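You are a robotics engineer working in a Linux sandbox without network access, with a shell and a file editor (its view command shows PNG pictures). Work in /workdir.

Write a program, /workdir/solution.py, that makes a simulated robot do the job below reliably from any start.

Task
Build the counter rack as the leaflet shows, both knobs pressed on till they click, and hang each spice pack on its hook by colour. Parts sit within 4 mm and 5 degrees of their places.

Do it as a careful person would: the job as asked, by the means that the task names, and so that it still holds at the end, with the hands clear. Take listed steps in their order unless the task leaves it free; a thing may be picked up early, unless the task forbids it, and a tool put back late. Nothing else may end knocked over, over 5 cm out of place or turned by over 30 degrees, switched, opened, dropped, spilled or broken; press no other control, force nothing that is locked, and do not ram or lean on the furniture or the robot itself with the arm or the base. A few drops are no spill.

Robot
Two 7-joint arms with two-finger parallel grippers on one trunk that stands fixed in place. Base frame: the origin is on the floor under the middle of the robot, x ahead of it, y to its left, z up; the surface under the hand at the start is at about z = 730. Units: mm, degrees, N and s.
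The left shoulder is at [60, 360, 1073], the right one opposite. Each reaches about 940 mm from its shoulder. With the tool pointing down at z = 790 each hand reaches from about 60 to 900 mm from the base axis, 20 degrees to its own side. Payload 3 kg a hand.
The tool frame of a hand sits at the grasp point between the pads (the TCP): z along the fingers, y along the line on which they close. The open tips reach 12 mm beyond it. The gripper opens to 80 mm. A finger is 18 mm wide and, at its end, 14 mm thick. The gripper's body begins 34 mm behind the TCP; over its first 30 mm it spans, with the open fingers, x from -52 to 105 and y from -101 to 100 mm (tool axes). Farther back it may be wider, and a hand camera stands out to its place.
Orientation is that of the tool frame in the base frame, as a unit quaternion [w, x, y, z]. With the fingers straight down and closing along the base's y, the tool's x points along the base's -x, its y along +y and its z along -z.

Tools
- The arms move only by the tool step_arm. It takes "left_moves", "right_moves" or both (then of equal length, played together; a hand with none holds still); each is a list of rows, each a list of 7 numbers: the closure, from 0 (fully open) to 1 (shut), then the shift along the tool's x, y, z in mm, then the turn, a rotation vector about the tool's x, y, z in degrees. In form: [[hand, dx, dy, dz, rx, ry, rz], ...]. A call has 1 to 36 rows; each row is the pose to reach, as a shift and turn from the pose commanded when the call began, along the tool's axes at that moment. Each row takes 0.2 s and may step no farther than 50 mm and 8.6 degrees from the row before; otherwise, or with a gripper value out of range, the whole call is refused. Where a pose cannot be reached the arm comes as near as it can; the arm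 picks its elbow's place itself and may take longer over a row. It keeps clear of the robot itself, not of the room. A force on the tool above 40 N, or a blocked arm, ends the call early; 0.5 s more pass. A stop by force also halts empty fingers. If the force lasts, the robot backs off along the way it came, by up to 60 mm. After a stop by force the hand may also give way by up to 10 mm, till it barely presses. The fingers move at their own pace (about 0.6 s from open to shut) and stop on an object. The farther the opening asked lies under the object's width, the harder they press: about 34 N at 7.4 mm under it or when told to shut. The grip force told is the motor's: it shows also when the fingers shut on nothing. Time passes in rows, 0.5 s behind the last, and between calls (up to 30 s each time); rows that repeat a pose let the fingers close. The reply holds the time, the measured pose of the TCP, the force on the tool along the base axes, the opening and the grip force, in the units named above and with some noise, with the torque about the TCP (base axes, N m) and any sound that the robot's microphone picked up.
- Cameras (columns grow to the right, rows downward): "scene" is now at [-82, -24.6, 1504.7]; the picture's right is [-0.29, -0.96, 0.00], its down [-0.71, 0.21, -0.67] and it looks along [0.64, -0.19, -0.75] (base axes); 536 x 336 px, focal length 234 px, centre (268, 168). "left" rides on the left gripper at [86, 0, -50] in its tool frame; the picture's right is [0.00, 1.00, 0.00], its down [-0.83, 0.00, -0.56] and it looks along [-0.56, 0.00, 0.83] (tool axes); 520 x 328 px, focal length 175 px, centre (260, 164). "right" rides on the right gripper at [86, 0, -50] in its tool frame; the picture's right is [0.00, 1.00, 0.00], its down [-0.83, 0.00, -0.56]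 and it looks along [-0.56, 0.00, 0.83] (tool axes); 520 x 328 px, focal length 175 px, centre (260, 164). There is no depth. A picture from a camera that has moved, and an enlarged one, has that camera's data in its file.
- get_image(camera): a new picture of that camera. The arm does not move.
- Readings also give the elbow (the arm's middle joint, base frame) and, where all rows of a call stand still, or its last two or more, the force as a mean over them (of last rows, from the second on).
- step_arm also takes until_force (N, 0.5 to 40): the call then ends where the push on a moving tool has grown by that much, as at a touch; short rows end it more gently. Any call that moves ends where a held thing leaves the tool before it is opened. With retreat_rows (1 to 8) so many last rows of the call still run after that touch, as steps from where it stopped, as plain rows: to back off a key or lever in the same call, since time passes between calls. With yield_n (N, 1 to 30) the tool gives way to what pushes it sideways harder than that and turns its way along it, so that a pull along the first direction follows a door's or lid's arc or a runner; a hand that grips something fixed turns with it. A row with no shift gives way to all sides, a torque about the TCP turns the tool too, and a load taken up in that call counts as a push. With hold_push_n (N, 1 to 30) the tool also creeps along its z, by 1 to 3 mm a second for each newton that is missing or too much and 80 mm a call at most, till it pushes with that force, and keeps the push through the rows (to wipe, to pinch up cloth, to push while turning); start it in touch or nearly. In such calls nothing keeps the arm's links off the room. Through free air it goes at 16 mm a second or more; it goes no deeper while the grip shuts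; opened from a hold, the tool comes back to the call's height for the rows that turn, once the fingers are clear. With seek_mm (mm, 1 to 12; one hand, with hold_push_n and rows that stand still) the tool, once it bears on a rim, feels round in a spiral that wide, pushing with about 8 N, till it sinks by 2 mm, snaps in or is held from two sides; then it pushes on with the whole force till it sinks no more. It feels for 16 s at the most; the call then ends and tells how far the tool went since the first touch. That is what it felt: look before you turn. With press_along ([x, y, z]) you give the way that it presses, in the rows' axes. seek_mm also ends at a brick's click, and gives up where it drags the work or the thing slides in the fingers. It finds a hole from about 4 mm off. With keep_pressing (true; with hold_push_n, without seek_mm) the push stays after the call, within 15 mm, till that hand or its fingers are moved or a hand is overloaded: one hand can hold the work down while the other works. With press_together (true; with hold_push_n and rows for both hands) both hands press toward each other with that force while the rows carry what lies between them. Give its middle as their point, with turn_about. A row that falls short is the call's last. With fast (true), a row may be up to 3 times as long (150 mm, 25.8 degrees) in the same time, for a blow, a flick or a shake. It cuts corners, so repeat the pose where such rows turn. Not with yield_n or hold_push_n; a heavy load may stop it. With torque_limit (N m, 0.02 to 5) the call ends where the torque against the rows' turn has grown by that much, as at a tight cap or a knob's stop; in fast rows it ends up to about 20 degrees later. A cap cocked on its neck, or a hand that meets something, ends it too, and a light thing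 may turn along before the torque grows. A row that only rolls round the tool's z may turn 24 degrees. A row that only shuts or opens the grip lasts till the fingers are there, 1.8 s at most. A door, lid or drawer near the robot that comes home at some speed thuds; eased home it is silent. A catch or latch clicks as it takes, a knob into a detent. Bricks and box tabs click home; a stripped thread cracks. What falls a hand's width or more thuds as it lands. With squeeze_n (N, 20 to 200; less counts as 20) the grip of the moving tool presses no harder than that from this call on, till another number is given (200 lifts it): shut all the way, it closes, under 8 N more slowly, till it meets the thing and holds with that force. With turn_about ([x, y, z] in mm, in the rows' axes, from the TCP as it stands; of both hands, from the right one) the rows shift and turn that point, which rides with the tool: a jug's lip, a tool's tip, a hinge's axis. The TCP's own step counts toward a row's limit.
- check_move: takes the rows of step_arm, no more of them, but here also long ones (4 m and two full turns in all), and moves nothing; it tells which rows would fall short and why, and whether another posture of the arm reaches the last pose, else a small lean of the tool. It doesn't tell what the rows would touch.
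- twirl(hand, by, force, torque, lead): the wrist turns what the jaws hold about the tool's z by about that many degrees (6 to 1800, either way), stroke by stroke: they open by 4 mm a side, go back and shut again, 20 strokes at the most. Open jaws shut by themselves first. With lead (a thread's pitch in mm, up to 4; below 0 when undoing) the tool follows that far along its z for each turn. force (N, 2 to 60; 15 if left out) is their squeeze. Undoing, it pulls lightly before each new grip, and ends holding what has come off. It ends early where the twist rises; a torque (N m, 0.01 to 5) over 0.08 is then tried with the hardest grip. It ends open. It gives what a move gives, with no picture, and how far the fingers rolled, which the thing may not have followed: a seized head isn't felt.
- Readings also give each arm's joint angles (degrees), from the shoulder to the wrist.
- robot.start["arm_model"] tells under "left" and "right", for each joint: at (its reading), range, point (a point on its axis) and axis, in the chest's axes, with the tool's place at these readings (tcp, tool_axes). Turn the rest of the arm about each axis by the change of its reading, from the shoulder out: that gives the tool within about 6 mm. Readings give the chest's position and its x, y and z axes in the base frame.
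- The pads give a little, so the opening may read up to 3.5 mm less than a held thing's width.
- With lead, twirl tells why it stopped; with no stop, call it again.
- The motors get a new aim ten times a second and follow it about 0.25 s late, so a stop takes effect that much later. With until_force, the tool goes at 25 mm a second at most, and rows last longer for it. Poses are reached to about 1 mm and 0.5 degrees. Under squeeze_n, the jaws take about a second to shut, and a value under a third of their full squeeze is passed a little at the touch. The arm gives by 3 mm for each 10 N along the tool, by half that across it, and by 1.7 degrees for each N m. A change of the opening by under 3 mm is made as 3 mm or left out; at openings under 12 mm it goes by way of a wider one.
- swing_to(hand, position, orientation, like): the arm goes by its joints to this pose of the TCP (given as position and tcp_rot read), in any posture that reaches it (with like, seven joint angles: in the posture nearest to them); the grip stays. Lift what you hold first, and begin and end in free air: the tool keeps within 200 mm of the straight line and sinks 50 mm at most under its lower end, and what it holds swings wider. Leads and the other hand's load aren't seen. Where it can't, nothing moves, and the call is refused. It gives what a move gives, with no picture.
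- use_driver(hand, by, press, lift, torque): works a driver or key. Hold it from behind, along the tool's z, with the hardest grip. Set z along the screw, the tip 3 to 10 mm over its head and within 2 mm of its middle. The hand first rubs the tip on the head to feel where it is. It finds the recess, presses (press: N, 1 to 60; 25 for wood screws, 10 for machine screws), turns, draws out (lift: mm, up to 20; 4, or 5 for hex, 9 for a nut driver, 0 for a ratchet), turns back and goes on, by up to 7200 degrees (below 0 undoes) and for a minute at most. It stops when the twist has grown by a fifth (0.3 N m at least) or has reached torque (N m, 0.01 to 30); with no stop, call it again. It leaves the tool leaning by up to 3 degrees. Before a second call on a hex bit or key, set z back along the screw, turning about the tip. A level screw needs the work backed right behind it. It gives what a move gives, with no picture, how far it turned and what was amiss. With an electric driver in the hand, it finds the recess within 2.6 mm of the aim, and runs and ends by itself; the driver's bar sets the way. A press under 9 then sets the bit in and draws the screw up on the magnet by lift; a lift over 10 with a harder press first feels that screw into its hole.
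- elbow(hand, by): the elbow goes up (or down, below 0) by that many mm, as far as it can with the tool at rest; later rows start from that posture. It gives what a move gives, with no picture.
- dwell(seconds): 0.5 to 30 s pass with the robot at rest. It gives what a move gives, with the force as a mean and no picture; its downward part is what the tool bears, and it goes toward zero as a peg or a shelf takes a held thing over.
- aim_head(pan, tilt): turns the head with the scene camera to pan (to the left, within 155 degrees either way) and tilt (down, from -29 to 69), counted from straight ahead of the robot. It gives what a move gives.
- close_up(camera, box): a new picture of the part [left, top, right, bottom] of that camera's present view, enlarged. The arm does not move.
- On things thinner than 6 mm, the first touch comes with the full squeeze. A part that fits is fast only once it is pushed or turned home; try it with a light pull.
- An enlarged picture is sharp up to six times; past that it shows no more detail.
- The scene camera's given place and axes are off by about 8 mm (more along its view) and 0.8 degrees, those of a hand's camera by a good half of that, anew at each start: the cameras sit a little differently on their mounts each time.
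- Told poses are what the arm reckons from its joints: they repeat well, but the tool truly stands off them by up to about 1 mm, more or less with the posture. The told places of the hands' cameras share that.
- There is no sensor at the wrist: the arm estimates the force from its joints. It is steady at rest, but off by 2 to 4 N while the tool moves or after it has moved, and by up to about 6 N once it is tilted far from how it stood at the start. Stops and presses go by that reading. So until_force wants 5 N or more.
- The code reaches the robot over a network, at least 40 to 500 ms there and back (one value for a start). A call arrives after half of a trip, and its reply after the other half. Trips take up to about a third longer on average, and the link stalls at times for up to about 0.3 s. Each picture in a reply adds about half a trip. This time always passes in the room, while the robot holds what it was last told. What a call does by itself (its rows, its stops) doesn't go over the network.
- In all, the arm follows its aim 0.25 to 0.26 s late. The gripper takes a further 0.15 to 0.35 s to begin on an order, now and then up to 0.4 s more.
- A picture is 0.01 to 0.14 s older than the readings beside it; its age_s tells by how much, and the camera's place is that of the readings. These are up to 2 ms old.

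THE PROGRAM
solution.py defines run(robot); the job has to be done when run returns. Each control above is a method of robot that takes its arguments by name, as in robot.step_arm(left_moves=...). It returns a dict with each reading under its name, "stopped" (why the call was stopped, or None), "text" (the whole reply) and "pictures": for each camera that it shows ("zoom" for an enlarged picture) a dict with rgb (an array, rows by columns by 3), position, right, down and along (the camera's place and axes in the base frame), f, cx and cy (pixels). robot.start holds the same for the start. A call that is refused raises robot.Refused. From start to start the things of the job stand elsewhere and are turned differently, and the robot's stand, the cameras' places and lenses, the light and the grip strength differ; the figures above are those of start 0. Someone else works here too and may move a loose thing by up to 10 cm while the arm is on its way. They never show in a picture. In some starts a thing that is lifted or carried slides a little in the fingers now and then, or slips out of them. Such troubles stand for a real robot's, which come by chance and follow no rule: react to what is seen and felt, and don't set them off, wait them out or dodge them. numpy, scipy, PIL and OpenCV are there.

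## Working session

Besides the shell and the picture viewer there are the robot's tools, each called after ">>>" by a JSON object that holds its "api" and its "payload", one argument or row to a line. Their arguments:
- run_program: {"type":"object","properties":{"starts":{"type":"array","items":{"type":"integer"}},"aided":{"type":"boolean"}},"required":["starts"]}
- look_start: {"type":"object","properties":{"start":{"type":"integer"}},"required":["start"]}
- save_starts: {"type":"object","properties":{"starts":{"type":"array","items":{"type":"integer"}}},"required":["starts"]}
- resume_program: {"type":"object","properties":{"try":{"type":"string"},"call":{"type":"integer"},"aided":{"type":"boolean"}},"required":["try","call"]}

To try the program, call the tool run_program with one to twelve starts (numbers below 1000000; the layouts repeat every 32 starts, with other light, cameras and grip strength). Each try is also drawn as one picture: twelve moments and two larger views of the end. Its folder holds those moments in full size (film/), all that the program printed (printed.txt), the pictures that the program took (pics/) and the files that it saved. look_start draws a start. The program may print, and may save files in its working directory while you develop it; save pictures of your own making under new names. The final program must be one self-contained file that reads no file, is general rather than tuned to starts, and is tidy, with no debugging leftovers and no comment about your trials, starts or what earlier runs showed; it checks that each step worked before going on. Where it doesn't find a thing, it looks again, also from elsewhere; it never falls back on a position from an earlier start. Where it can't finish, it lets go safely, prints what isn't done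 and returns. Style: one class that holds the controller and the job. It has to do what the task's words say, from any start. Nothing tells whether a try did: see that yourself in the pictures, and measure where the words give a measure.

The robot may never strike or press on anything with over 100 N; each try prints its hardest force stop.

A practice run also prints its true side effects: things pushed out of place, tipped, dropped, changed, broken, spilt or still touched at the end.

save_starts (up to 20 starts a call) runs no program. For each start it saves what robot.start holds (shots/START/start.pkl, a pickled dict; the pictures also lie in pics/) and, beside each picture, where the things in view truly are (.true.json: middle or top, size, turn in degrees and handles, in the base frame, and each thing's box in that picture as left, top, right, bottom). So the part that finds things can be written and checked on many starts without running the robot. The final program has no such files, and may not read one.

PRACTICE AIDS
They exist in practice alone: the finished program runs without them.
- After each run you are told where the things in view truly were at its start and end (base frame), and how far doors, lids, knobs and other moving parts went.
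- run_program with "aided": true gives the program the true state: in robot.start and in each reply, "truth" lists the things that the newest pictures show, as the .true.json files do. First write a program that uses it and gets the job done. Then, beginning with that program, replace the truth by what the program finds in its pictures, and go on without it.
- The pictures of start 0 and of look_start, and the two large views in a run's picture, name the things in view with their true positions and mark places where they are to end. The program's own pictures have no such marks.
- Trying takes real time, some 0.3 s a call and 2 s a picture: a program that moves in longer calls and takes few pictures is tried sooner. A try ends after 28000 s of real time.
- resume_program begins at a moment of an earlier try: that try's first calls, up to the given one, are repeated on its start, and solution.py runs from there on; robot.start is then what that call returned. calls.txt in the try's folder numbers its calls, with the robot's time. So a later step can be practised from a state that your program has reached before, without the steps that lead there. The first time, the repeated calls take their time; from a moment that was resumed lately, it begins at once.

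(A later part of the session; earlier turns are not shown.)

```bash
cd /workdir && cat src/e_kit.py src/f_plan.py
```

```text
# ---------------------------------------------------------------- the kit

SIDES = (1, -1)
HOOK_HOLES = (96, 32, -32, -96)
PACK_COLOURS = ('green', 'yellow', 'red', 'blue')
POST_HOLDERS = [(72.5, 215 * s) for s in SIDES]
PACK_HOLDERS = list(product((-87.5, 2.5), (-240, -328)))
HOOK_HOLDERS = [(7.5, 225), (7.5, 280), (-77.5, 280), (-77.5, 335)]
SIGN_HOLDER, SIGN_DRAWN_OUT = 107.5, -158

BOARD = shape([('plain', block(118, 333, 0, 3))]
              + [('wood', block(5, 332, 0.5, 2.5, 56 * s)) for s in SIDES]
              + [('wood', block(36, 36, 0, 26, x, y)) for x, y in POST_HOLDERS]
              + [('wood', block(24, 62, 0, 36, x, y)) for x, y in PACK_HOLDERS]
              + [('wood', block(21, 21, 0, 16, x, y)) for x, y in HOOK_HOLDERS]
              + [('wood', block(24, 8, 0, 8, -153, 65 * s)) for s in SIDES]
              + [('wood', block(10, 14, 0, 12, SIGN_HOLDER, 70 * s)) for s in SIDES])

# Behind the board the leaflet leans on its stand; on the wall there is a shelf above it and a lower one to its left.
OFF_LIMITS = np.r_[skin(solid('white', np.r_[block(0, 500, 0, 0, 155, -10), block(10, 500, 268, 268, 340, -10)]), 10),
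                   skin(solid('wood', box((0, 300), (-600, 600), (660, 760))), 30),
                   skin(solid('wood', box((180, 400), (560, 1000), (420, 760))), 30)]

ACROSS_X, ACROSS_Y, ACROSS_Z = spin(z=90), np.eye(4), spin(x=90)


def grips(points, closing, width, backs, cost=0, firm=True):
    """Tool poses in a part's frame, all round the closing line, with the TCP by `backs` short of the points."""
    return [Bag(tool=pose(point, closing) @ spin(y=pitch) @ spin(z=flip) @ shift(z=-back),
                width=width, cost=cost + 2 * (back - backs[0]), firm=firm)
            for point, pitch, flip, back in product(points, range(0, 360, 15), (0, 180), backs)]


def rolls(point, axis, step):
    return [about(point, spin(**{axis: a})) for a in range(0, 360, step)]


def kind_of(model, symmetry=360, rest=np.eye(4), steady=6, lies=(), twins=(), holders=(), holds=(), way_in=(),
            play=1.0, push=8, bearing=0, slack=(4, 4, 4, 5, 5, 5)):
    """A kind of part.

    symmetry: the turn about its z that leaves it the same; rest: how it is best set down;
    steady: the lean from which it falls back to that; lies: how else it may lie;
    twins: moves after which its colours look much the same; holders: where the board may hold it; holds: its grips;
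    way_in: its offsets from its place, from just clear of the rack on; play: how well it has to be aimed;
    push: the force that seats it; bearing: the height at which it hangs;
    slack: the shifts and turns by which it may look off its place and yet be home.
    """
    return Bag(shape=model, symmetry=symmetry, up=rest[2, :3], steady=steady, lies=np.array([rest, rest, *lies]),
               twins=twins[1:], holders=holders, grips=holds, way_in=np.array(way_in, float), play=play, push=push,
               bearing=bearing, slack=np.reshape(slack, (2, 3)))


FOOT = kind_of(shape([('red', block(105, 320, 0, 16))]
                     + [('black', lathe((14, 16), (14, 46), x=27.5, y=140 * s)) for s in SIDES]),
               twins=rolls((0, 0, 0), 'z', 180))

POST = kind_of(shape([('wood', lathe((7, 0), (7, 160))), ('wood', lathe((4, 160), (4, 183), (1.4, 187)))]),
               symmetry=1, lies=[spin(y=90), spin(y=85), spin(y=95)], twins=rolls((0, 0, 93), 'y', 180),
               holders=POST_HOLDERS, way_in=[(0, 0, 47), (0, 0, 0)], push=10,
               holds=grips([(0, 0, 157)], ACROSS_Y, 14, [0])
               + grips([(0, 0, 145), (0, 0, 115), (0, 0, 85)], ACROSS_Y, 14, [4, 7, 10, 13], cost=8))

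RAIL = kind_of(shape([('red', block(28, 312, -16, 0))]
                     + [('black', np.array([(9 + leaf * x, 64 * s + y, z) for y in (-8, 8)
                                            for x, z in ((1.7, 0), (5, 0), (1.7, 10), (6.3, 18.3))]))
                        for s, leaf in product(SIDES, SIDES)],
                     [(ring(4.65, z, 0, 140 * s), way * UP) for s in SIDES for z, way in ((0, 1), (-16, -1))]
                     + [(ring(6.22, 0, -5, y, corners=4), UP) for y in HOOK_HOLES]),
               lies=[spin(y=a) for a in (0, 25, -25, 90, -90, 180)], steady=35,
               twins=[spin(z=a) @ roll for a in (0, 180) for roll in rolls((0, 0, -8), 'y', 30)],
               way_in=[(0, 0, 33), (0, 0, 0)], push=10,
               holds=grips([(0, 0, -8)], ACROSS_X, 28, [5.5, 8])
               + grips([(0, 30, -8), (0, -30, -8)], ACROSS_X, 28, [5.5, 8], cost=25)
               + grips([(0, 100, -8), (0, -100, -8)], ACROSS_X, 28, [5.5], cost=60, firm=False)
               + grips([(0, 0, -8)], ACROSS_Z, 16, [4, 10], cost=30))

KNOB = kind_of(shape([('black', lathe((10, 0), (10, 17.8), (8.8, 19)))], [(ring(4.4, 0), -UP)]),
               symmetry=1, lies=[spin(y=90), spin(y=180)], steady=25,
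               way_in=[(0, 0, 14), (0, 0, 0)], push=26, slack=(8, 8, 8, 20, 20, 20),
               twins=rolls((0, 0, 9.5), 'y', 90) + rolls((0, 0, 9.5), 'x', 90)[1::2],
               holds=grips([(0, 0, 9.5)], ACROSS_Y, 20, [5.5, 8]))

HOOK = kind_of(shape([('white', rounded(block(11.6, 13.6, 1.2, 13.8), 1.2)),
                      ('white', rounded(box((-45.5, -4), (-1, 1), (6.2, 8.2)), 1)),
                      ('white', rounded(np.r_[block(0, 2, 6.2, 8.2, -45), block(0, 2, 8.7, 10.7, -54.3)], 1)),
                      ('cream', rounded(block(6.4, 6.4, -13.2, 2), 0.8))]),
               rest=spin(y=-22), steady=11, lies=[np.eye(4), spin(x=90), spin(x=-90), spin(x=180), spin(y=90)],
               twins=rolls((0, 0, 7), 'x', 18), holders=[(x, y, 15.5) for x, y in HOOK_HOLDERS],
               way_in=[(0, 0, 17), (0, 0, 0)], play=0.35, push=6, slack=(8, 8, 6, 15, 15, 15),
               holds=grips([(0, 0, 7.5)], ACROSS_Y, 16, [7, 10])
               + grips([(-3.5, 0, 7.5)], ACROSS_Y, 16, [7, 10], cost=10)
               + grips([(-7, 0, 7.5)], ACROSS_Y, 16, [7, 10], cost=25)
               + grips([(0, 0, 7.2)], ACROSS_X, 14, [15.6], cost=40, firm=False)
               + grips([(-22, 0, 7), (-36, 0, 7)], ACROSS_Y, 4, [3, 6], cost=50, firm=False)
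               + grips([(-22, 0, 7), (-36, 0, 7)], ACROSS_Z, 4, [3, 6], cost=50, firm=False))

PACKS = [kind_of(shape([(colour, block(2.4, 56, 91, 125)),
                        ('film', np.r_[block(5.2, 52, 0, 91), block(10, 42, 5, 86)])],
                       [(ring(5.9, 1.2 * s, 112.5)[:, ::-1], np.array([s, 0, 0])) for s in SIDES]),
                 symmetry=180, lies=[spin(y=90), spin(y=90), spin(y=45), spin(x=90)], holders=PACK_HOLDERS,
                 way_in=[(-37, 0, 6.4), (-29, 0, 6.2), (-20, 0, 3.9), (0, 0, 3), (0, 0, 0)], push=0, bearing=116.3,
                 slack=(5.5, 4, 10, 5, 5, 5),
                 holds=grips([(0, 19, 125), (0, -19, 125)], ACROSS_X, 2.4, [0])
                 + grips([(0, 0, 75), (0, 0, 45)], ACROSS_Y, 52, [8, 12, 15], cost=40))
         for colour in PACK_COLOURS]

SIGN = kind_of(shape([('green', block(2, 200, 45, 55)), ('cream', block(2, 200, 0, 45))], printed=True),
               symmetry=180, lies=[spin(y=45), spin(y=90)], twins=rolls((0, 0, 50), 'y', 15),
               holders=[(SIGN_HOLDER, 0), (SIGN_HOLDER, SIGN_DRAWN_OUT)], way_in=[(0, 0, 24), (-2.5, 0, 0)], push=10,
               holds=grips([(0, 0, 49)], ACROSS_X, 2, [0, 5])
               + grips([(0, y, 49) for y in (-85, -35, 35, 85)], ACROSS_X, 2, [0, 5], cost=25))


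def leaflet(foot):
    """The places in the leaflet's order. Each has its `seat` on the first of its `bases`, by which it is aimed at."""
    def place(name, kind, seat, *bases):
        return Bag(name=name, kind=kind, seat=np.array(seat, float), bases=bases, part=None)

    ground = Bag(part=foot)
    ends = ('left', 'right')
    posts = [place(f'{end} post', POST, (27.5, 140 * s, 4), ground) for end, s in zip(ends, SIDES)]
    rail = place('rail', RAIL, (27.5, 0, 180), ground, *posts)
    knobs = [place(f'{end} knob', KNOB, (0, 0, 177), post, rail) for end, post in zip(ends, posts)]
    hooks = [place(f'hook {k + 1}', HOOK, (-5, y, 0), rail) for k, y in enumerate(HOOK_HOLES)]
    packs = [place(f'{colour} pack', kind, (-25.5, 0, 7.2), hook, rail)
             for colour, kind, hook in zip(PACK_COLOURS, PACKS, hooks)]
    inner_first = sorted(hooks, key=lambda hook: abs(hook.seat[1]))
    return [*posts, rail, *knobs, *inner_first, *packs, place('sign', SIGN, (9, 0, 0), rail)]


# ---------------------------------------------------------------- room for the hand

DETOUR = 200
YAWS = range(0, 360, 45)


def line(start, goal, pace):
    """Poses along the straight way to the goal."""
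    distance, twist = gap(start, goal)
    count = int(np.ceil(max(distance / pace, twist / min(8, pace)) - 1e-3))
    six = np.r_[apply(inverse(start), goal[:3, 3]), turn_of(inverse(start) @ goal)]
    return [start @ nudge(six * k / count) for k in range(1, count + 1)]


def sweep(arm, start, goal, pace):
    """Poses along the way on which the joints go evenly from one posture to the other."""
    count = np.abs(goal - start).max() / 10
    while True:
        poses = [chain(arm, joints)[0] for joints in np.linspace(start, goal, int(count) + 2)]
        excess = (np.array([gap(a, b) for a, b in zip(poses, poses[1:])]) / (pace, 8)).max()
        if excess <= 1:
            return poses[1:]
        count = (len(poses) - 1) * excess


def station(mount, spot, yaw, pitch, height):
    """The tool pose from which the hand's camera, at this height over the spot, sees it clear of the fingers."""
    tool = spin(z=yaw) @ spin(y=pitch) @ DOWN
    camera = tool @ mount @ spin(x=-7)
    return pose(spot + camera[:3, 2] * height / camera[2, 2] - camera[:3, 3], tool)


def hand_boxes(opening):
    """The lower and upper corners of boxes round the hand, in the tool's frame: fingers, palm, the rest."""
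    fingers = [[(-x, s * (opening / 2 + inner), top), (x, s * (opening / 2 + outer), tip)] for s in SIDES
               for x, inner, outer, top, tip in ((9, 0, 15, -7, 12), (10, 5, 21, -16, -7), (11, 10, 27, -36, -16))]
    palm = [[(-19, -101, -64), (19, 101, -34)], [(-32, -104, -104), (32, 104, -64)]]
    plug = [[(-53, -20, -90), (-25, 20, -42)]]
    camera = [[(70, -22, -85), (106, 22, -47)], [(20, -10, -100), (80, 10, -60)]]
    wrist = [[(-55, -55, -300), (55, 55, -100)], [(-90, -90, -265), (90, 90, -150)]]
    return np.sort(np.array(fingers + palm + plug + camera + wrist, float), axis=1)


def links_of(arm, joints):
    """Convex pieces round an arm: its column, shoulder, upper arm, elbow and forearm."""
    _, (_, shoulder, _, elbow, _, wrist, _), axes = chain(arm, joints)
    return [rounded(np.array(ends), radius) for ends, radius in (
        ([shoulder - 330 * UP, shoulder], 85), (shoulder + 75 * np.outer(SIDES, axes[1]), 70), ([shoulder, elbow], 85),
        (elbow + 50 * np.outer(SIDES, axes[3]), 70), ([elbow, wrist], 85))]


def room(tool, opening, points, floor):
    """How far the hand stays from the points and from the floor, counted up to 25 mm."""
    low, high = hand_boxes(opening).transpose(1, 0, 2)
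    local = apply(inverse(tool), points[points @ tool[:3, 2] < tool[:3, 3] @ tool[:3, 2] + 37])
    local = np.float32(local[np.maximum(np.abs(local[:, 0]), np.abs(local[:, 1])) < 130].T.copy())
    beside = np.maximum(np.float32(low)[..., None] - local, local - np.float32(high)[..., None]).max(1)
    above = tool[2, 3] + np.minimum(low * tool[2, :3], high * tool[2, :3]).sum(1) - floor
    gaps = np.minimum(beside.min(1, initial=99), above)
    return min(25, gaps[:6].min(), (gaps[6:].min() - 1) * 0.6)


def pinched(model, place, width):
    """Whether a part that has this pose in the tool's frame lies between the pads."""
    x, y, z = apply(place, model.cloud).T
    return np.any((np.abs(x) < 9) & (np.abs(y) > width / 2 - 2) & (np.abs(z - 2.5) < 8))


def tilt(tool):
    return angle(tool[:3, 2], -UP)


def lowest(model, place):
    return apply(place, model.corners)[:, 2].min()


def nearest(kind, place, other):
    """Of the poses that the part's symmetry makes equal to `place`, the one most like the other."""
    R = place[:3, :3].T @ other[:3, :3]
    return place @ spin(z=round(bearing([R[0, 0] + R[1, 1], R[1, 0] - R[0, 1]]) / kind.symmetry) * kind.symmetry)


def misplacement(part, seat):
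    """How far a part is from a seat, in shares of its slack."""
    middle = pose(part.shape.middle)
    error = inverse(nearest(part.kind, seat, part.pose) @ middle) @ part.pose @ middle
    return length(np.array([error[:3, 3], turn_of(error)]) / part.kind.slack).max()


def hangs(part, seat):
    """Whether a pack is anywhere on the hook of its seat."""
    eyelet = part.kind.bearing * UP
    return eyelet.any() and (np.abs(apply(inverse(seat) @ part.pose, eyelet) - eyelet) < (38, 12, 12)).all()


def equals(kind, place):
    """Poses that the part's symmetry makes equal to `place`; a round part's first has its y level."""
    if kind.symmetry == 1:
        place = place @ spin(z=bearing(place[2, :2]))
    return np.array([place @ spin(z=a) for a in range(0, 360, max(kind.symmetry, 15))])


def standoff(kind, grip):
    """How far the open hand has to draw back to be clear of the part."""
    points = apply(inverse(grip), kind.shape.cloud)
    return 24 - points[np.abs(points[:, 0]) < 14, 2].min(initial=0)


def strain(arm, tool):
    """How awkward a pose is for an arm; infinite where it is out of reach."""
    joints = posture(arm, tool)
    if joints is None:
        return np.inf
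    margins = np.minimum(joints - arm.low, arm.high - joints)
    return (((19 - margins).clip(0) ** 2).sum() / 4 + max(0, 60 - joints[3]) + max(0, abs(joints[4]) - 45) / 2
            + 0.04 * (164 - margins[6]))


def access(arm, kind, tool, grip, space, spares=(10, 6), outs=(0,)):
    """The cost of coming to and leaving this tool pose, the best opening for it, and the pose to come down to.

    To reach in under something, the hand may come down farther out on the side that it leans to.
    """
    best = np.inf, None
    for k, spare in enumerate(spares):
        opening = min(grip.width + spare, 80)
        clear = room(tool, opening, space.points, space.floor)
        if clear > 0.3 and 40 / (1 + clear) + 5 * k < best[0]:
            best = 40 / (1 + clear) + 5 * k, opening
    if best[1] is None or room(tool, grip.width, space.points, space.floor) < 0:
        return np.inf, None, None
    back = tool @ shift(z=-standoff(kind, grip.tool))
    for out in outs if tilt(tool) > 30 else outs[:1]:
        entry = pose(-out * tool[:3, 2] * [1, 1, 0]) @ back
        way = [tool, tool @ shift(z=-12), *line(entry, back, 30)]
        way += [shift(z=rise) @ entry for rise in np.arange(0, max(40, space.floor + 230 - back[2, 3]), 35)]
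        clear = min(room(step, best[1], space.points, -np.inf) for step in way)
        if clear > 0.3:
            effort = max(strain(arm, step) for step in (tool, entry, shift(z=50) @ entry))
            return best[0] + out + 80 / (1 + clear) + effort, best[1], entry
    return np.inf, None, None


def cheapest(options, surcharge, margin):
    """The option that costs about the least with its surcharge, which is slow to work out."""
    best = Bag(cost=np.inf)
    for option in sorted(options, key=lambda option: option.cost):
        if option.cost + margin > best.cost:
            break
        option = Bag(**vars(option))
        option.cost += surcharge(option)
        if option.cost < best.cost:
            best = option
    return best


def best_end(arm, kind, grip, choices, space, **leeway):
    """The best of the tool poses at which to take or to leave a part, with the fingers' opening for it."""
    def surcharge(choice):
        cost, choice.opening, choice.entry = access(arm, kind, choice.tool, grip, space, **leeway)
        return cost

    return cheapest(choices, surcharge, 11)


def takings(kind, places, grip):
    """Tool poses that come at a part from above. A tool rolled nearer to level rights the part as it closes."""
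    choices = []
    for tool in places @ grip.tool:
        if tool[2, 2] < -0.55 and abs(tool[2, 1]) < (0.1 if len(places) > 1 else 0.72):
            roll = 90 - angle(tool[:3, 1], UP)
            for eased in np.unique(np.minimum([0, 12, 24], abs(roll)) // 4 * 4):
                level = tool @ about((0, 0, 6), spin(x=np.sign(roll) * eased))
                choices.append(Bag(tool=level, cost=1.2 * eased + tilt(level) ** 2 / 70))
    return choices if choices and room(grip.tool, grip.width + 4, kind.shape.cloud, -np.inf) > 1 else []


def seatings(part, seat, mounts):
    """Gives the function that lists the tool poses at which a grip has the part in its seat.

    They are the better the less the tool leans, and where the head and the hand see the seat from unlike sides.
    """
    kind, head = part.kind, mounts['scene'][:3, 3]
    places, mouth = equals(kind, nearest(kind, seat, part.pose)), apply(seat, kind.bearing * UP)
    palm = screen([box(*corners.T) for corners in hand_boxes(20)[6:]], None).shape

    def endings(hand, grip):
        lean, choices = tilt(seat @ grip.tool), []
        for k, tool in enumerate(places @ grip.tool if grip.firm and lean < 95 else []):
            alike = unit(head - mouth) @ unit((tool @ mounts[hand])[:3, 3] - mouth)
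            unseen = hidden(mouth + ring(6, 0), head, hulls_of([body(palm, tool)])).mean()
            turned_round = k > 0 and kind.symmetry == 180
            choices.append(Bag(tool=tool, cost=lean ** 2 / 35 + 45 * alike ** 4 + 45 * unseen + 60 * turned_round))
        return choices

    return endings


def restings(kind, space, board, arms, main, yaws=YAWS):
    """Gives the function that lists tool poses for laying a part down in the open and within easy reach.

    A part that cannot be set upright had best have its top toward the arm, which leans that way most easily.
    """
    grid = box((-175, -145, -115), range(-160, 400, 40), [0])
    spots, edginess = apply(board, grid), 12 * (grid[:, 0] < -160)
    openness = space.tree.query(spots + 15 * UP)[0].clip(0, 80) + space.tree.query(spots + 170 * UP)[0] / 2

    def endings(hand, grip):
        reach = [np.abs(length((spots - arms[each].points[0])[:, :2]) - 510).clip(130) for each in (hand, main)]
        costs = (sum(reach) / 2 - openness) / 3 + edginess
        choices = []
        for (cost, lean), yaw in product(leans(kind, grip, space.floor), yaws):
            tool = spin(z=yaw) @ lean
            place = tool @ inverse(grip.tool)
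            marks = apply(place, kind.shape.marks)
            moves = (spots - (marks.min(0) + marks.max(0)) / 2) * [1, 1, 0]
            marks = marks + moves[:, None]
            fits = apply(inverse(board), marks)[..., 0].min(1) > -212
            fits &= space.tree.query(marks, distance_upper_bound=15)[0].min(1) > 14
            averted = 30 * unit(spots - arms[main].points[0]) @ (place[:3, 2] * [1, 1, 0])
            choices += [Bag(tool=pose(moves[k]) @ tool, cost=cost + costs[k] - costs.min() + averted[k])
                        for k in np.argsort(costs + 999 * ~fits)[:3] if fits[k]]
        return choices

    return endings


def leans(kind, grip, floor):
    """The best leans and heights of the tool for setting a part down: as upright and as gently as may be."""
    low, high = hand_boxes(min(80, grip.width + 10)).transpose(1, 0, 2)
    centre, options = kind.shape.cloud.mean(0), []
    for pitch, roll in product(range(-60, 61, 4), (-40, -20, -10, 0, 10, 20, 40)):
        tool = DOWN @ spin(x=roll) @ spin(y=pitch)
        place = tool @ inverse(grip.tool)
        touching = floor - lowest(kind.shape, place)
        clear = floor - (np.minimum(low * tool[2, :3], high * tool[2, :3]).sum(1) - np.repeat([1.5, 4], [6, 7])).min()
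        askew = angle(place[:3, :3] @ kind.up, UP)
        toppling = 10 + max(0, 90 - askew) + touching + apply(place, centre)[2] - floor
        cost = 2 * (askew + toppling * (askew > kind.steady)) + 3 * max(0, clear - touching) + tilt(tool) ** 2 / 90
        options.append((cost, shift(z=max(touching, clear)) @ tool))
    return sorted(options, key=lambda option: option[0])[:4:3]


def makeshift_grips(part, dice):
    """Random grips that pinch a part, as it lies, between opposite spots: enough to move it into the open."""
    model, found = part.shape, []
    for mark in apply(part.pose, dice.choice(model.cloud, 1200)):
        lean = spin(*dice.normal(0, 18, 2).clip(-38, 38)) @ spin(z=dice.uniform(0, 360)) @ DOWN
        tool = inverse(part.pose) @ pose(mark, lean) @ shift(z=-8)
        points = apply(inverse(tool), model.cloud)
        points = points[(np.abs(points[:, 0]) < 10) & (points[:, 2] < 13)]
        low, high = points[:, 1].min(), points[:, 1].max()
        padded = points[(np.abs(points[:, 0]) < 7) & (np.abs(points[:, 2] - 2) < 8)]
        one, other = padded[padded[:, 1] < low + 0.6, ::2], padded[padded[:, 1] > high - 0.6, ::2]
        skew = length(one[:, None] - other).min(initial=99) / (high - low + 2)
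        if skew < 0.3 and 1.5 < high - low < 70:
            found.append(Bag(tool=tool @ shift(y=(low + high) / 2), width=high - low, cost=100 * skew, firm=False))
    return found


def handling(part, holds, arms, main, space, endings):
    """The best hand and grip for a part, with the tool poses at which to take it and to give it up."""
    kind, options = part.kind, []
    places = equals(kind, part.pose)
    for grip in holds:
        takes = takings(kind, places if kind.symmetry == 1 and grip.firm else part.pose[None], grip)
        if takes:
            cost = grip.cost + min(take.cost for take in takes)
            options += [Bag(part=part, hand=hand, grip=grip, takes=takes, cost=cost + 90 * (hand != main))
                        for hand in arms]

    def surcharge(option):
        arm = arms[option.hand]
        option.take = best_end(arm, kind, option.grip, option.takes, space, spares=(18, 10, 6), outs=(0, 100))
        if option.take.cost == np.inf:
            return np.inf
        option.give = best_end(arm, kind, option.grip, endings(option.hand, option.grip), space)
        return option.take.cost - min(take.cost for take in option.takes) + option.give.cost

    return cheapest(options, surcharge, 24)
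```

```bash
cd /workdir && cat dev/debug.py; cat dev/off.py; cat dev/t32.py; tail -60 runs/034_start200/log.txt | cut -c1-220
```

```text
# ================================================================ practice only
import pickle, time, traceback, functools, os
from PIL import Image
np.set_printoptions(precision=1, suppress=True, linewidth=200)
_LOG = open('log.txt', 'w'); _T0 = time.time(); _S = Bag(me=None, n=0, calls=0, events=[], views=None)
NAMES = {id(k): n for k, n in zip([FOOT, POST, RAIL, KNOB, HOOK, SIGN, *PACKS], ['foot', 'post', 'rail', 'knob', 'hook', 'sign', 'pepper', 'turmeric', 'chilli', 'cinnamon'])}
SHAPES = {id(k.shape): NAMES[id(k)] for k in [FOOT, POST, RAIL, KNOB, HOOK, SIGN, *PACKS]}; SHAPES[id(BOARD)] = 'board'
def L(*a): print(f'{time.time()-_T0:4.0f} c{_S.calls}', *a, file=_LOG, flush=True)
def P(T):
    if T is None: return 'None'
    T = inverse(_S.me.board.pose) @ T
    return f"{T[:3,3]}{Rotation.from_matrix(T[:3,:3]).as_euler('ZYX', degrees=True)}".replace('  ', ' ')
def TP(T):
    T = inverse(_S.me.board.pose) @ T; l, y = lean_and_yaw(T); return f"{T[:3,3]} y{y:.0f} l{l[:2].round()}"
def six(T): return np.r_[T[:3, 3], turn_of(T)]
def sheet(name, views, things, others):
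    _S.n += 1; ims = []
    for v in views:
        im = np.uint8(255 * (v.image.clip(0, 255) / 255) ** .7)
        for k, t in enumerate(things):
            for p in outline(t, v, hulls_of([*others, *things]), 3).pixels:
                x, y = np.round(p).astype(int); im[y, x] = [(0, 255, 255), (255, 0, 255), (0, 255, 0), (0, 0, 255)][k % 4]
        ims.append(im[4:332, 8:528] if len(v.cover) > 1 else im[::-1, ::-1])
    Image.fromarray(np.hstack(ims)).save(f'd{_S.n:03}_{name}.jpg', quality=92, subsampling=0); return f'd{_S.n:03}'
def dump(name, views, bodies, **more):
    pickle.dump(dict(views=[dict(png=cv2.imencode('.png', v.rgb)[1], **{k: x for k, x in vars(v).items() if k not in ('image', 'edges', 'paints', 'rgb', 'cover')}, cover=[([s.corners for s in c.shape.solids], c.pose) for c in v.cover]) for v in views],
                     bodies=[(SHAPES[id(b.shape)], b.pose) for b in bodies], tints=_S.me.tints, **more), open(f'{name}.pkl', 'wb'))
def wrapm(name):
    def deco(f):
        old = getattr(RackBuilder, name); setattr(RackBuilder, name, lambda self, *a, **k: f(old, self, *a, **k))
    return deco
def wrapf(name):
    def deco(f):
        old = globals()[name]; globals()[name] = lambda *a, **k: f(old, *a, **k)
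    return deco
@wrapf('view_of')
def _(old, pic, *a):
    v = old(pic, *a); v.rgb = np.asarray(pic['rgb']); return v
@wrapm('shoot')
def _(old, s, cam, *a, **k):
    _S.calls += 1; v = old(s, cam, *a, **k); v.camera = cam; return v
@wrapm('order')
def _(old, s, control, **k):
    _S.calls += 1
    try: old(s, control, **k)
    finally:
        r = s.reply; heard = r['text'].partition('heard')[2].split('\n')[0]
        if 'leant' in r['text']: _S.events.append('LEANT'); L('LEANT', r['text'][r['text'].index('leant') - 20:][:70], TP(s.tool()))
        if r['stopped'] or heard : L('   ', control, k.get('by', ''), (r['stopped'] or '')[:70], heard, r[s.hand + '_wrist_force'], TP(s.tool()))
@wrapf('fit')
def _(old, views, things, freedoms, others=(), *a, **k):
    q = old(views, things, freedoms, others, *a, **k); _S.fit = (views, things, others); return q
@wrapm('look')
def _(old, s, zone, *a, **k):
    _S.views = old(s, zone, *a, **k); zone.views = _S.views; return _S.views
@wrapm('calibrate')
def _(old, s, cam, views, *f):
    b = s.mounts[cam]
    try: old(s, cam, views, *f)
    finally: L('calibrate', cam, len(views), six(inverse(b) @ s.mounts[cam]), six(s.foot.pose), np.multiply(100, s.tints.get(cam, 0)))
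@wrapm('find_foot')
def _(old, s):
    old(s); L('foot', six(s.foot.pose))
@wrapf('search')
def _(old, kind, views, known, zone, dice, hints=()):
    f = old(kind, views, known, zone, dice, hints); _S.found = f
    if f.score > .2: L('  search', NAMES[id(kind)], f'{f.score:.2f}', P(f.pose))
    return f
@wrapm('survey')
def _(old, s, zones, *a):
    K = [body(b.shape, b.pose) for b in s.known()]; old(s, zones, *a)
    for zone in zones: V = vars(zone).pop('views'); n = sheet('survey', V, s.known()[1:], [s.board]); dump(n, V, K, zone=zone)
    L('survey', n, apply(inverse(s.board.pose), zone.middle), 'missing', [NAMES[id(p.kind)] for p in s.parts if p.pose is None])
@wrapm('locate')
def _(old, s, part, h):
    zone = s.zone(apply(h, part.shape.middle), part.shape.radius + 25); _S.found = None; keep = _S.views
    try: return old(s, part, h)
    finally:
        if _S.found:
            n = sheet('locate', _S.views, [_S.found] if _S.found.score > -1 else [], s.known(part)); dump(n, _S.views, s.known(part), zone=zone, kind=NAMES[id(part.kind)], hint=h); L('locate', n, NAMES[id(part.kind)])
        _S.views = keep
@wrapm('lose')
def _(old, s, part):
    L('  lose', NAMES[id(part.kind)], P(part.pose)); old(s, part)
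@wrapf('refit')
def _(old, *a):
    r = old(*a); _S.fits.append((r, _S.fit)); return r
@wrapm('measure')
def _(old, s, part, place=None, views=None):
    b = part.pose; _S.fits = []; q, base = old(s, part, place, views); _S.fit = [f for r, f in _S.fits if r.pose is part.pose][0]; n = sheet('measure', *_S.fit); bases = [x.part for x in place.bases] if place else []
    dump(n, _S.fit[0], [body(part.shape, b), *bases, *_S.fit[2]], nb=len(bases), tool=s.tool(), held=part is s.held, result=part.pose)
    F = s.tool() if part is s.held else pose(middle_of(part)); M = pose(apply(bases[0].pose, place.seat)) if place else None
    L('  measure', n, f'{q:.2f}', [round(100 * r.share) for r, f in _S.fits][1:], len(_S.fit[0]), 'hand' if part is s.held else 'free', six(inverse(F) @ part.pose @ inverse(b) @ F), 'base', six(inverse(M) @ base @ inverse(bases[0].pose) @ M) if place else '')
    return q, base
@wrapm('offset')
def _(old, s, place, *a):
    o = old(s, place, *a); p = place.part; m = pose(p.shape.middle); L('  offset', place.name, f'{o:.2f}', six(inverse(nearest(p.kind, s.seat(place), p.pose) @ m) @ p.pose @ m)); return o
@wrapm('plan')
def _(old, s, part, seat=None, holds=None):
    t = time.process_time(); p = old(s, part, seat, holds)
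    L('plan', 'makeshift' if holds else 'lay' if seat is None else 'seat', f'{p.cost:.0f} {time.process_time()-t:.1f}s', *((p.hand, 'w', p.grip.width, TP(p.take.tool), p.take.opening, f'{p.take.cost:.0f}', '->', TP(p.give.tool), p.give.opening, f'{p.give.cost:.0f}') if p.cost < np.inf else ())); return p
@wrapm('fingers')
def _(old, s, w):
    old(s, w)
    if w == 0: L('  grip', s.reply[s.hand + '_grip_width'], s.reply[s.hand + '_wrist_force'], np.round(s.reply[s.hand + '_joint angles']))
@wrapm('press')
def _(old, s, kind, home, feel):
    a = s.tool()[:3, 3] - home[:3, 3]; r = old(s, kind, home, feel); L('  press', r, feel, 'from', a, 'to', s.tool()[:3, 3] - home[:3, 3], s.reply[s.hand + '_wrist_force'])
    if not r: _S.events.append('miss ' + NAMES[id(kind)])
    return r
@wrapm('thread')
def _(old, s, way):
    r = old(s, way); L('  thread', r, s.tool()[:3, 3] - way[-1][:3, 3], s.reply[s.hand + '_wrist_force']); return r
@wrapm('lay_down')
def _(old, s, give):
    _S.events.append('laid ' + NAMES[id(s.held.kind)] + ' ' + s.hand[0]); old(s, give)
@wrapm('travel')
def _(old, s, goal, **k):
    a, ja = s.tool(), s.joints()
    try: old(s, goal, **k)
    except RuntimeError: L('    travel failed', TP(a), ja.round(), '->', TP(goal), 'at', TP(s.tool()), s.joints().round()); raise
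    j = s.joints(); m = posture(s.arms[s.hand], goal); g = gap(s.tool(), goal)
    if np.abs(j - m).max() > 35 or max(g) > 4: L('    travel', TP(goal), np.round(g, 1), j.round(), m.round(), s.reply['text'][:200].replace('\n', '|') if max(g) > 4 else '')
    if max(g) > 4: _S.events.append('short')
@wrapm('swing')
def _(old, s, goal, joints):
    j = s.joints(); old(s, goal, joints); L('    swing', j.round(), '->', s.joints().round())
def _step(old, s):
    name = s.open_places()[0].name if old.__name__ == 'fill_place' else old.__name__
    L('=====', name)
    pickle.dump(dict(flags=(s.sign_ready, s.in_doubt), mounts=s.mounts, tints=s.tints, hand=s.hand, opening=s.opening, foot=s.foot.pose, board=s.board.pose, arms=s.arms, lenses={k: {**p, 'rgb': np.asarray(p['rgb']).shape} for k, p in s.robot.start['pictures'].items()},
                     parts=[(p.pose, p.last, p.tries) for p in s.parts], places=[[k for k, p in enumerate(s.parts) if p is pl.part] for pl in s.places]), open(f'state_{_S.calls}.pkl', 'wb'))
    if len(_S.events) > MAXEV: raise KeyError('too many events')
    try: old(s)
    except Exception as e:
        L('TROUBLE', repr(e)); _S.events.append(f'{name}: {e}'[:60].replace('the ', '')); raise
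for _n in ('fill_place', 'review', 'draw_out_sign', 'draw_out_knob', 'straighten'): wrapm(_n)(_step)
MAXEV = 40
@wrapm('feel_foot')
def _(old, s):
    h = old(s); L('feel', h); return h
RESUME = None
def run(robot):
    if RESUME:
        st = pickle.load(open(RESUME, 'rb')); r = dict(robot.dwell(seconds=0.5)); _S.calls = 1
        r['pictures'] = {k: {**p, 'rgb': np.zeros(p['rgb'], np.uint8)} for k, p in st['lenses'].items()}
        robot.start = r; globals()['arm_from'] = lambda start, hand: st['arms'][hand]
    _S.me = s = RackBuilder(robot)
    if RESUME:
        s.mounts, s.tints, s.hand, s.opening, s.foot.pose, s.board.pose = (st[k] for k in ('mounts', 'tints', 'hand', 'opening', 'foot', 'board'))
        s.sign_ready, s.in_doubt = st['flags']
        for p, x in zip(s.parts, st['parts']): p.pose, p.last, p.tries = x
        for pl, k in zip(s.places, st['places']): pl.part = s.parts[k[0]] if k else None
    try: s.build()
    except Exception: print(traceback.format_exc()[-900:])
    print(f'{time.time()-_T0:.0f}s cpu {time.process_time():.0f}', '; '.join(_S.events))
import glob,pickle,time,sys,os
os.environ.setdefault('OPENBLAS_NUM_THREADS','1')
for _f in sorted(glob.glob('/workdir/src/*.py')): exec(compile(open(_f).read(),_f,'exec'))
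np.set_printoptions(precision=2,suppress=True,linewidth=170)
MOUNT0=pose([86,0,-50],np.array([[0,-.8285,-.56],[1,0,0],[0,-.56,.8285]]))
from functools import lru_cache
@lru_cache(None)
def hs(w): return Bag(solids=[solid('x',box(*b.T)) for b in hand_boxes(w)[:8]])
def mk(d,mount=MOUNT0):
    v=view_of(d['pic'],d['tool']@mount,[body(hs(round(d['w'])),d['tool'])]); v.tag=d['tag']; v.tool=d['tool']; v.d=d; return v
def draw(view,things,others=(),gam=0.7):
    im=np.uint8(255*(view.image.clip(0,255)/255)**gam)
    for k,t in enumerate(things):
        o=outline(t,view,hulls_of([*others,*things]),2)
        for p in o.pixels: x,y=np.round(p).astype(int); im[y,x]=[(0,255,255),(255,0,255),(0,255,0),(0,0,255)][k%4]
    return im
def mont(ims,path='/tmp/a.png',cols=3,rot=True,sc=1):
    from PIL import Image
    ims=[i[::-1,::-1] if rot else i for i in ims]
    h=max(i.shape[0] for i in ims);w=max(i.shape[1] for i in ims)
    M=np.zeros((h*((len(ims)+cols-1)//cols),w*cols,3),np.uint8)
    for k,i in enumerate(ims): M[k//cols*h:k//cols*h+i.shape[0],k%cols*w:k%cols*w+i.shape[1]]=i if i.ndim==3 else i[...,None]
    if sc!=1: M=cv2.resize(M,None,fx=sc,fy=sc,interpolation=cv2.INTER_AREA if sc<1 else cv2.INTER_CUBIC)
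    Image.fromarray(M).save(path)
def load(s):
    D=pickle.load(open(f'/workdir/data/c{s}.pkl','rb')); O=D[0]['O']
    V=[mk(d) for d in D if d['tag']=='cal']; foot=body(FOOT,pose(O+[2,-2,1]))
    m=freedom(V,(4,0.6))
    fit(V,[foot],[m,freedom([foot],(20,20,20,.1,.1,3))],reaches=(14,12,8,5,4,3,2,2))
    return D,O,foot,MOUNT0@m.moved,V
STARTS=(3,5,6,7,8,12,15)
KINDS=dict(zip(['foot','post','rail','knob','hook','sign','pepper','turmeric','chilli','cinnamon'],[FOOT,POST,RAIL,KNOB,HOOK,SIGN,*PACKS]))
MODELS={k:v.shape for k,v in KINDS.items()}; MODELS['board']=BOARD
def replay(path):
    D=Bag(**pickle.load(open(path,'rb'))); V=[]
    for d in D.views:
        rgb=cv2.imdecode(d['png'],1)
        v=view_of(dict(rgb=rgb,f=d['f'],cx=d['centre'][0]+.5,cy=d['centre'][1]+.5),d['pose'],[screen(c,p) for c,p in d['cover']],d['doubt'])
        v.camera=d['camera']; v.rgb=rgb; v.paints=paints_in(v,D.tints[v.camera]); V.append(v)
    D.views=V; names=[n for n,p in D.bodies]; D.bodies=[body(MODELS[n],p) for n,p in D.bodies]
    for n,b in zip(names,D.bodies): b.name=n; b.kind=KINDS.get(n)
    D.board=[b for b in D.bodies if b.name=='board'][0]
    if hasattr(D,'zone'): D.zone.board=D.board.pose
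    return D
def P(D,T):
    T=inverse(D.board.pose)@T
    return f"{T[:3,3].round(1)}{Rotation.from_matrix(T[:3,:3]).as_euler('ZYX',degrees=True).round(1)}"
def six(T): return np.r_[T[:3,3],turn_of(T)]
def show(D,things,others=None):
    return [draw(v,things,D.bodies if others is None else others)[::(1 if v.camera=='scene' else -1),::(1 if v.camera=='scene' else -1)] for v in D.views]
def restore(path):
    st=pickle.load(open(path,'rb')); s=RackBuilder.__new__(RackBuilder)
    s.dice=np.random.default_rng(1); s.arms=st['arms']; s.held=s.grip=None; s.main='right'
    s.foot=body(FOOT.shape,st['foot']); s.board=body(BOARD,st['board']); s.places=leaflet(s.foot)
    s.parts=[Bag(kind=p.kind,shape=p.kind.shape) for p in s.places]
    s.mounts,s.tints,s.hand,s.opening=(st[k] for k in ('mounts','tints','hand','opening'))
    for p,x in zip(s.parts,st['parts']): p.pose,p.last,p.tries=x
    for pl,k in zip(s.places,st['places']): pl.part=s.parts[k[0]] if k else None
    return s
def TP(s,T):
    T=inverse(s.board.pose)@T; l,y=lean_and_yaw(T); return f"{T[:3,3].round(1)} y{y:.0f} l{l[:2].round()}"
def PL(s,p): return f'{p.cost:.0f} '+(f'{p.hand} w{p.grip.width} {TP(s,p.take.tool)} {p.take.opening} {p.take.cost:.0f} -> {TP(s,p.give.tool)} {p.give.opening} {p.give.cost:.0f}' if p.cost<np.inf else '')
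from off import *
import re
for d in sorted(glob.glob('../runs/03[12]_start*'))[int(sys.argv[1])::2]:
    m=[re.search(r'c(\d+) ===== (hook \d)',l) for l in open(d+'/log.txt')]; m=[x for x in m if x][0]
    s=restore(f'{d}/state_{m[1]}.pkl')
    for k in range(4):
        place=s.open_places()[0]; seat=s.seat(place); parts=s.at_hand(HOOK)
        if not parts: break
        part=min(parts,key=lambda part: gap(part.pose, seat)[0] + 2 * angle(part.pose[:3, 2], UP) + 100 * part.tries)
        p=s.plan(part,seat)
        if p.cost>120: print(d[-3:],place.name,P(s,part.pose),PL(s,p))
        if p.cost>200: print('     lay',PL(s,s.plan(part)))
        part.pose=seat; place.part=part
2632 c446 locate d065 hook
2635 c446 plan seat inf 1.0s
2643 c446 plan lay 248 3.7s right w 14 [-161.6  208.1   22.7] y46 l[-0. -1.] 32 8 -> [-158.4  212.1   23.5] y45 l[-0. -0.] 24 200
2657 c449   measure d066 0.66 [] 2 free [ 0.1  0.2 -0.1  0.7  0.3  0.2] base 
2663 c452   grip 12.9 [0.5, -0.8, 0.2] [ 29.  23.   3. 146.  -5.  10. -10.]
2673 c456 ===== hook 4
2698 c463   search hook 0.62 [-153.7 216.7  7.4][134.8  1.5 -90.8]
2699 c463 locate d067 hook
2700 c463 plan seat inf 1.1s
2706 c463 plan lay 248 4.0s right w 14 [-159.3  211.7   22.8] y45 l[-0. -2.] 32 8 -> [-158.4  212.1   23.5] y45 l[-0. -0.] 24 200
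2720 c466   measure d068 0.69 [] 2 free [-0.1  0.7 -0.1  0.7  1.6  0.9] base 
2726 c469   grip 12.9 [1.6, 0.0, 0.0] [ 23.  24.   7. 144. -12.  12.  -4.]
2737 c473 ===== hook 4
2753 c478   search hook 0.69 [-152.4 217.1  7.1][135.2  0.9 -89.6]
2753 c478 locate d069 hook
2753 c478 plan seat inf 0.7s
2756 c478 plan lay 248 3.0s right w 14 [-157.5  212.3   22.8] y45 l[-1. -0.] 32 8 -> [-158.4  212.1   23.5] y45 l[-0. -0.] 24 200
2772 c481   measure d070 0.64 [] 2 free [-0.8 -0.7 -0.1  1.1 -0.3  0.2] base 
2778 c484   grip 12.9 [0.6, 0.4, -0.4] [ 33.  24.  -0. 145.   0.  10. -13.]
2789 c488 ===== hook 4
2811 c494   search hook 0.63 [-153.  215.8  6.9][135.1  0.2 -89.1]
2812 c494 locate d071 hook
2813 c494 plan seat inf 1.4s
2820 c494 plan lay 248 5.0s right w 14 [-157.9  210.9   22.6] y45 l[-1.  0.] 32 8 -> [-158.4  212.1   23.5] y45 l[-0. -0.] 24 200
2838 c496     travel [-157.7  211.2   46.6] y45 l[-1.  0.] [1.1 0.2] [ 71.  24. -32. 143.  36.  21. -38.] [ 32.  19.  -0. 145.  -1.  16. -12.] 
2839 c497   measure d072 0.96 [] 1 free [-0.9 -0.1 -0.1  1.4 -1.1  0.1] base 
2846 c500   grip 12.9 [0.7, 0.4, 0.0] [ 64.  27. -24. 142.  44.  16. -45.]
2849 c501     travel [-158.4  212.1   48.5] y45 l[-0. -0.] [0.9 0.2] [ 70.  23. -31. 144.  36.  20. -39.] [ 32.  19.   0. 146.   0.  15. -13.] 
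2857 c504 ===== hook 4
2863 c506     swing [ 64. -34. -46. 147. -33.  67. -40.] -> [ 16. -24.  -0. 149.  -9.  58. -60.]
2876 c510   search hook 0.64 [-153.  217.1  6.7][134.7  1.9 -90.8]
2876 c510 locate d073 hook
2877 c510 plan seat inf 1.0s
2880 c510 plan lay 258 2.3s right w 14 [-158.6  212.2   22.2] y-135 l[-1. -2.] 32 13 -> [-158.4  212.1   23.5] y-135 l[-0. -0.] 24 206
2892 c513   measure d074 0.78 [] 2 free [-1.1  0.3  0.2  0.6  2.4  0.5] base 
2899 c516   grip 12.9 [1.2, 0.4, -0.6] [  25.   24.    6.  144.   -9.   13. -186.]
2906 c518     step_arm  stopped in row 9 (right hand): the force on the tool changed by as muc  [2.5, 0.1, -0.2] [-157.8  212.7   23.5] y-135 l[ 0. -0.]
2910 c520 ===== hook 4
2929 c526   search hook 0.58 [-151.7 218.1  7.1][135.2  0.2 -90.3]
2929 c526 locate d075 hook
2930 c526 plan seat inf 1.3s
2934 c526 plan lay 272 4.0s right w 14 [-154.1  215.9   22.2] y-135 l[-11.  10.] 32 19 -> [-147.4  224.    23. ] y-180 l[-0. 16.] 24 212
2955 c530   measure d076 0.88 [] 2 free [-0.7  0.4  0.1  0.3  0.4 -0. ] base 
2961 c533   grip 13.0 [0.5, -0.7, -0.8] [  14.   28.   17.  133.  -19.   36. -177.]
2976 c537 ===== hook 4
2993 c542   search hook 0.72 [-144.  224.   6.6][ 91.2  1. -90.1]
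2993 c542 locate d077 hook
2994 c542 plan seat inf 1.1s
2996 c542 plan lay 254 2.2s right w 14 [-151.3  224.1   22.2] y1 l[-1. -0.] 32 10 -> [-151.7  224.    23.5] y0 l[-0. -0.] 24 204
3011 c544   measure d078 0.93 [] 1 free [ 0.7  0.2  0.1  1.2 -0.9  0.6] base 
3018 c547   grip 12.9 [0.2, -0.1, 0.2] [ 14.  26.  14. 141. -29.  14.  53.]
3031 c551 ===== hook 4
3037 c553     swing [ 15. -15.  31. 139.  19.  54.  86.] -> [ 44. -12.   2. 139.  10.  52.  92.]
3052 c558     swing [  60.   -8.  -44.  133.  -17.   52. -104.] -> [  17.   -6.   -2.  133.  -10.   50. -109.]
3056 c559   search hook 0.68 [-145.9 222.8  6.9][ 90.6  2.9 -91.6]
3057 c559 locate d079 hook
3057 c559 plan seat inf 0.3s
3060 c559 plan lay 250 2.6s right w 14 [-153.5  223.5   22.3] y1 l[-3. -2.] 32 11 -> [-158.4  212.1   23.5] y45 l[-0. -0.] 24 200
3073 c561   measure d080 0.89 [] 1 free [-0.9 -0.6 -0.   2.8  1.9  0.3] base 
3083 c567   grip 12.9 [2.1, 0.3, -1.0] [ 26.  24.   6. 142.  -9.  14.  39.]
```

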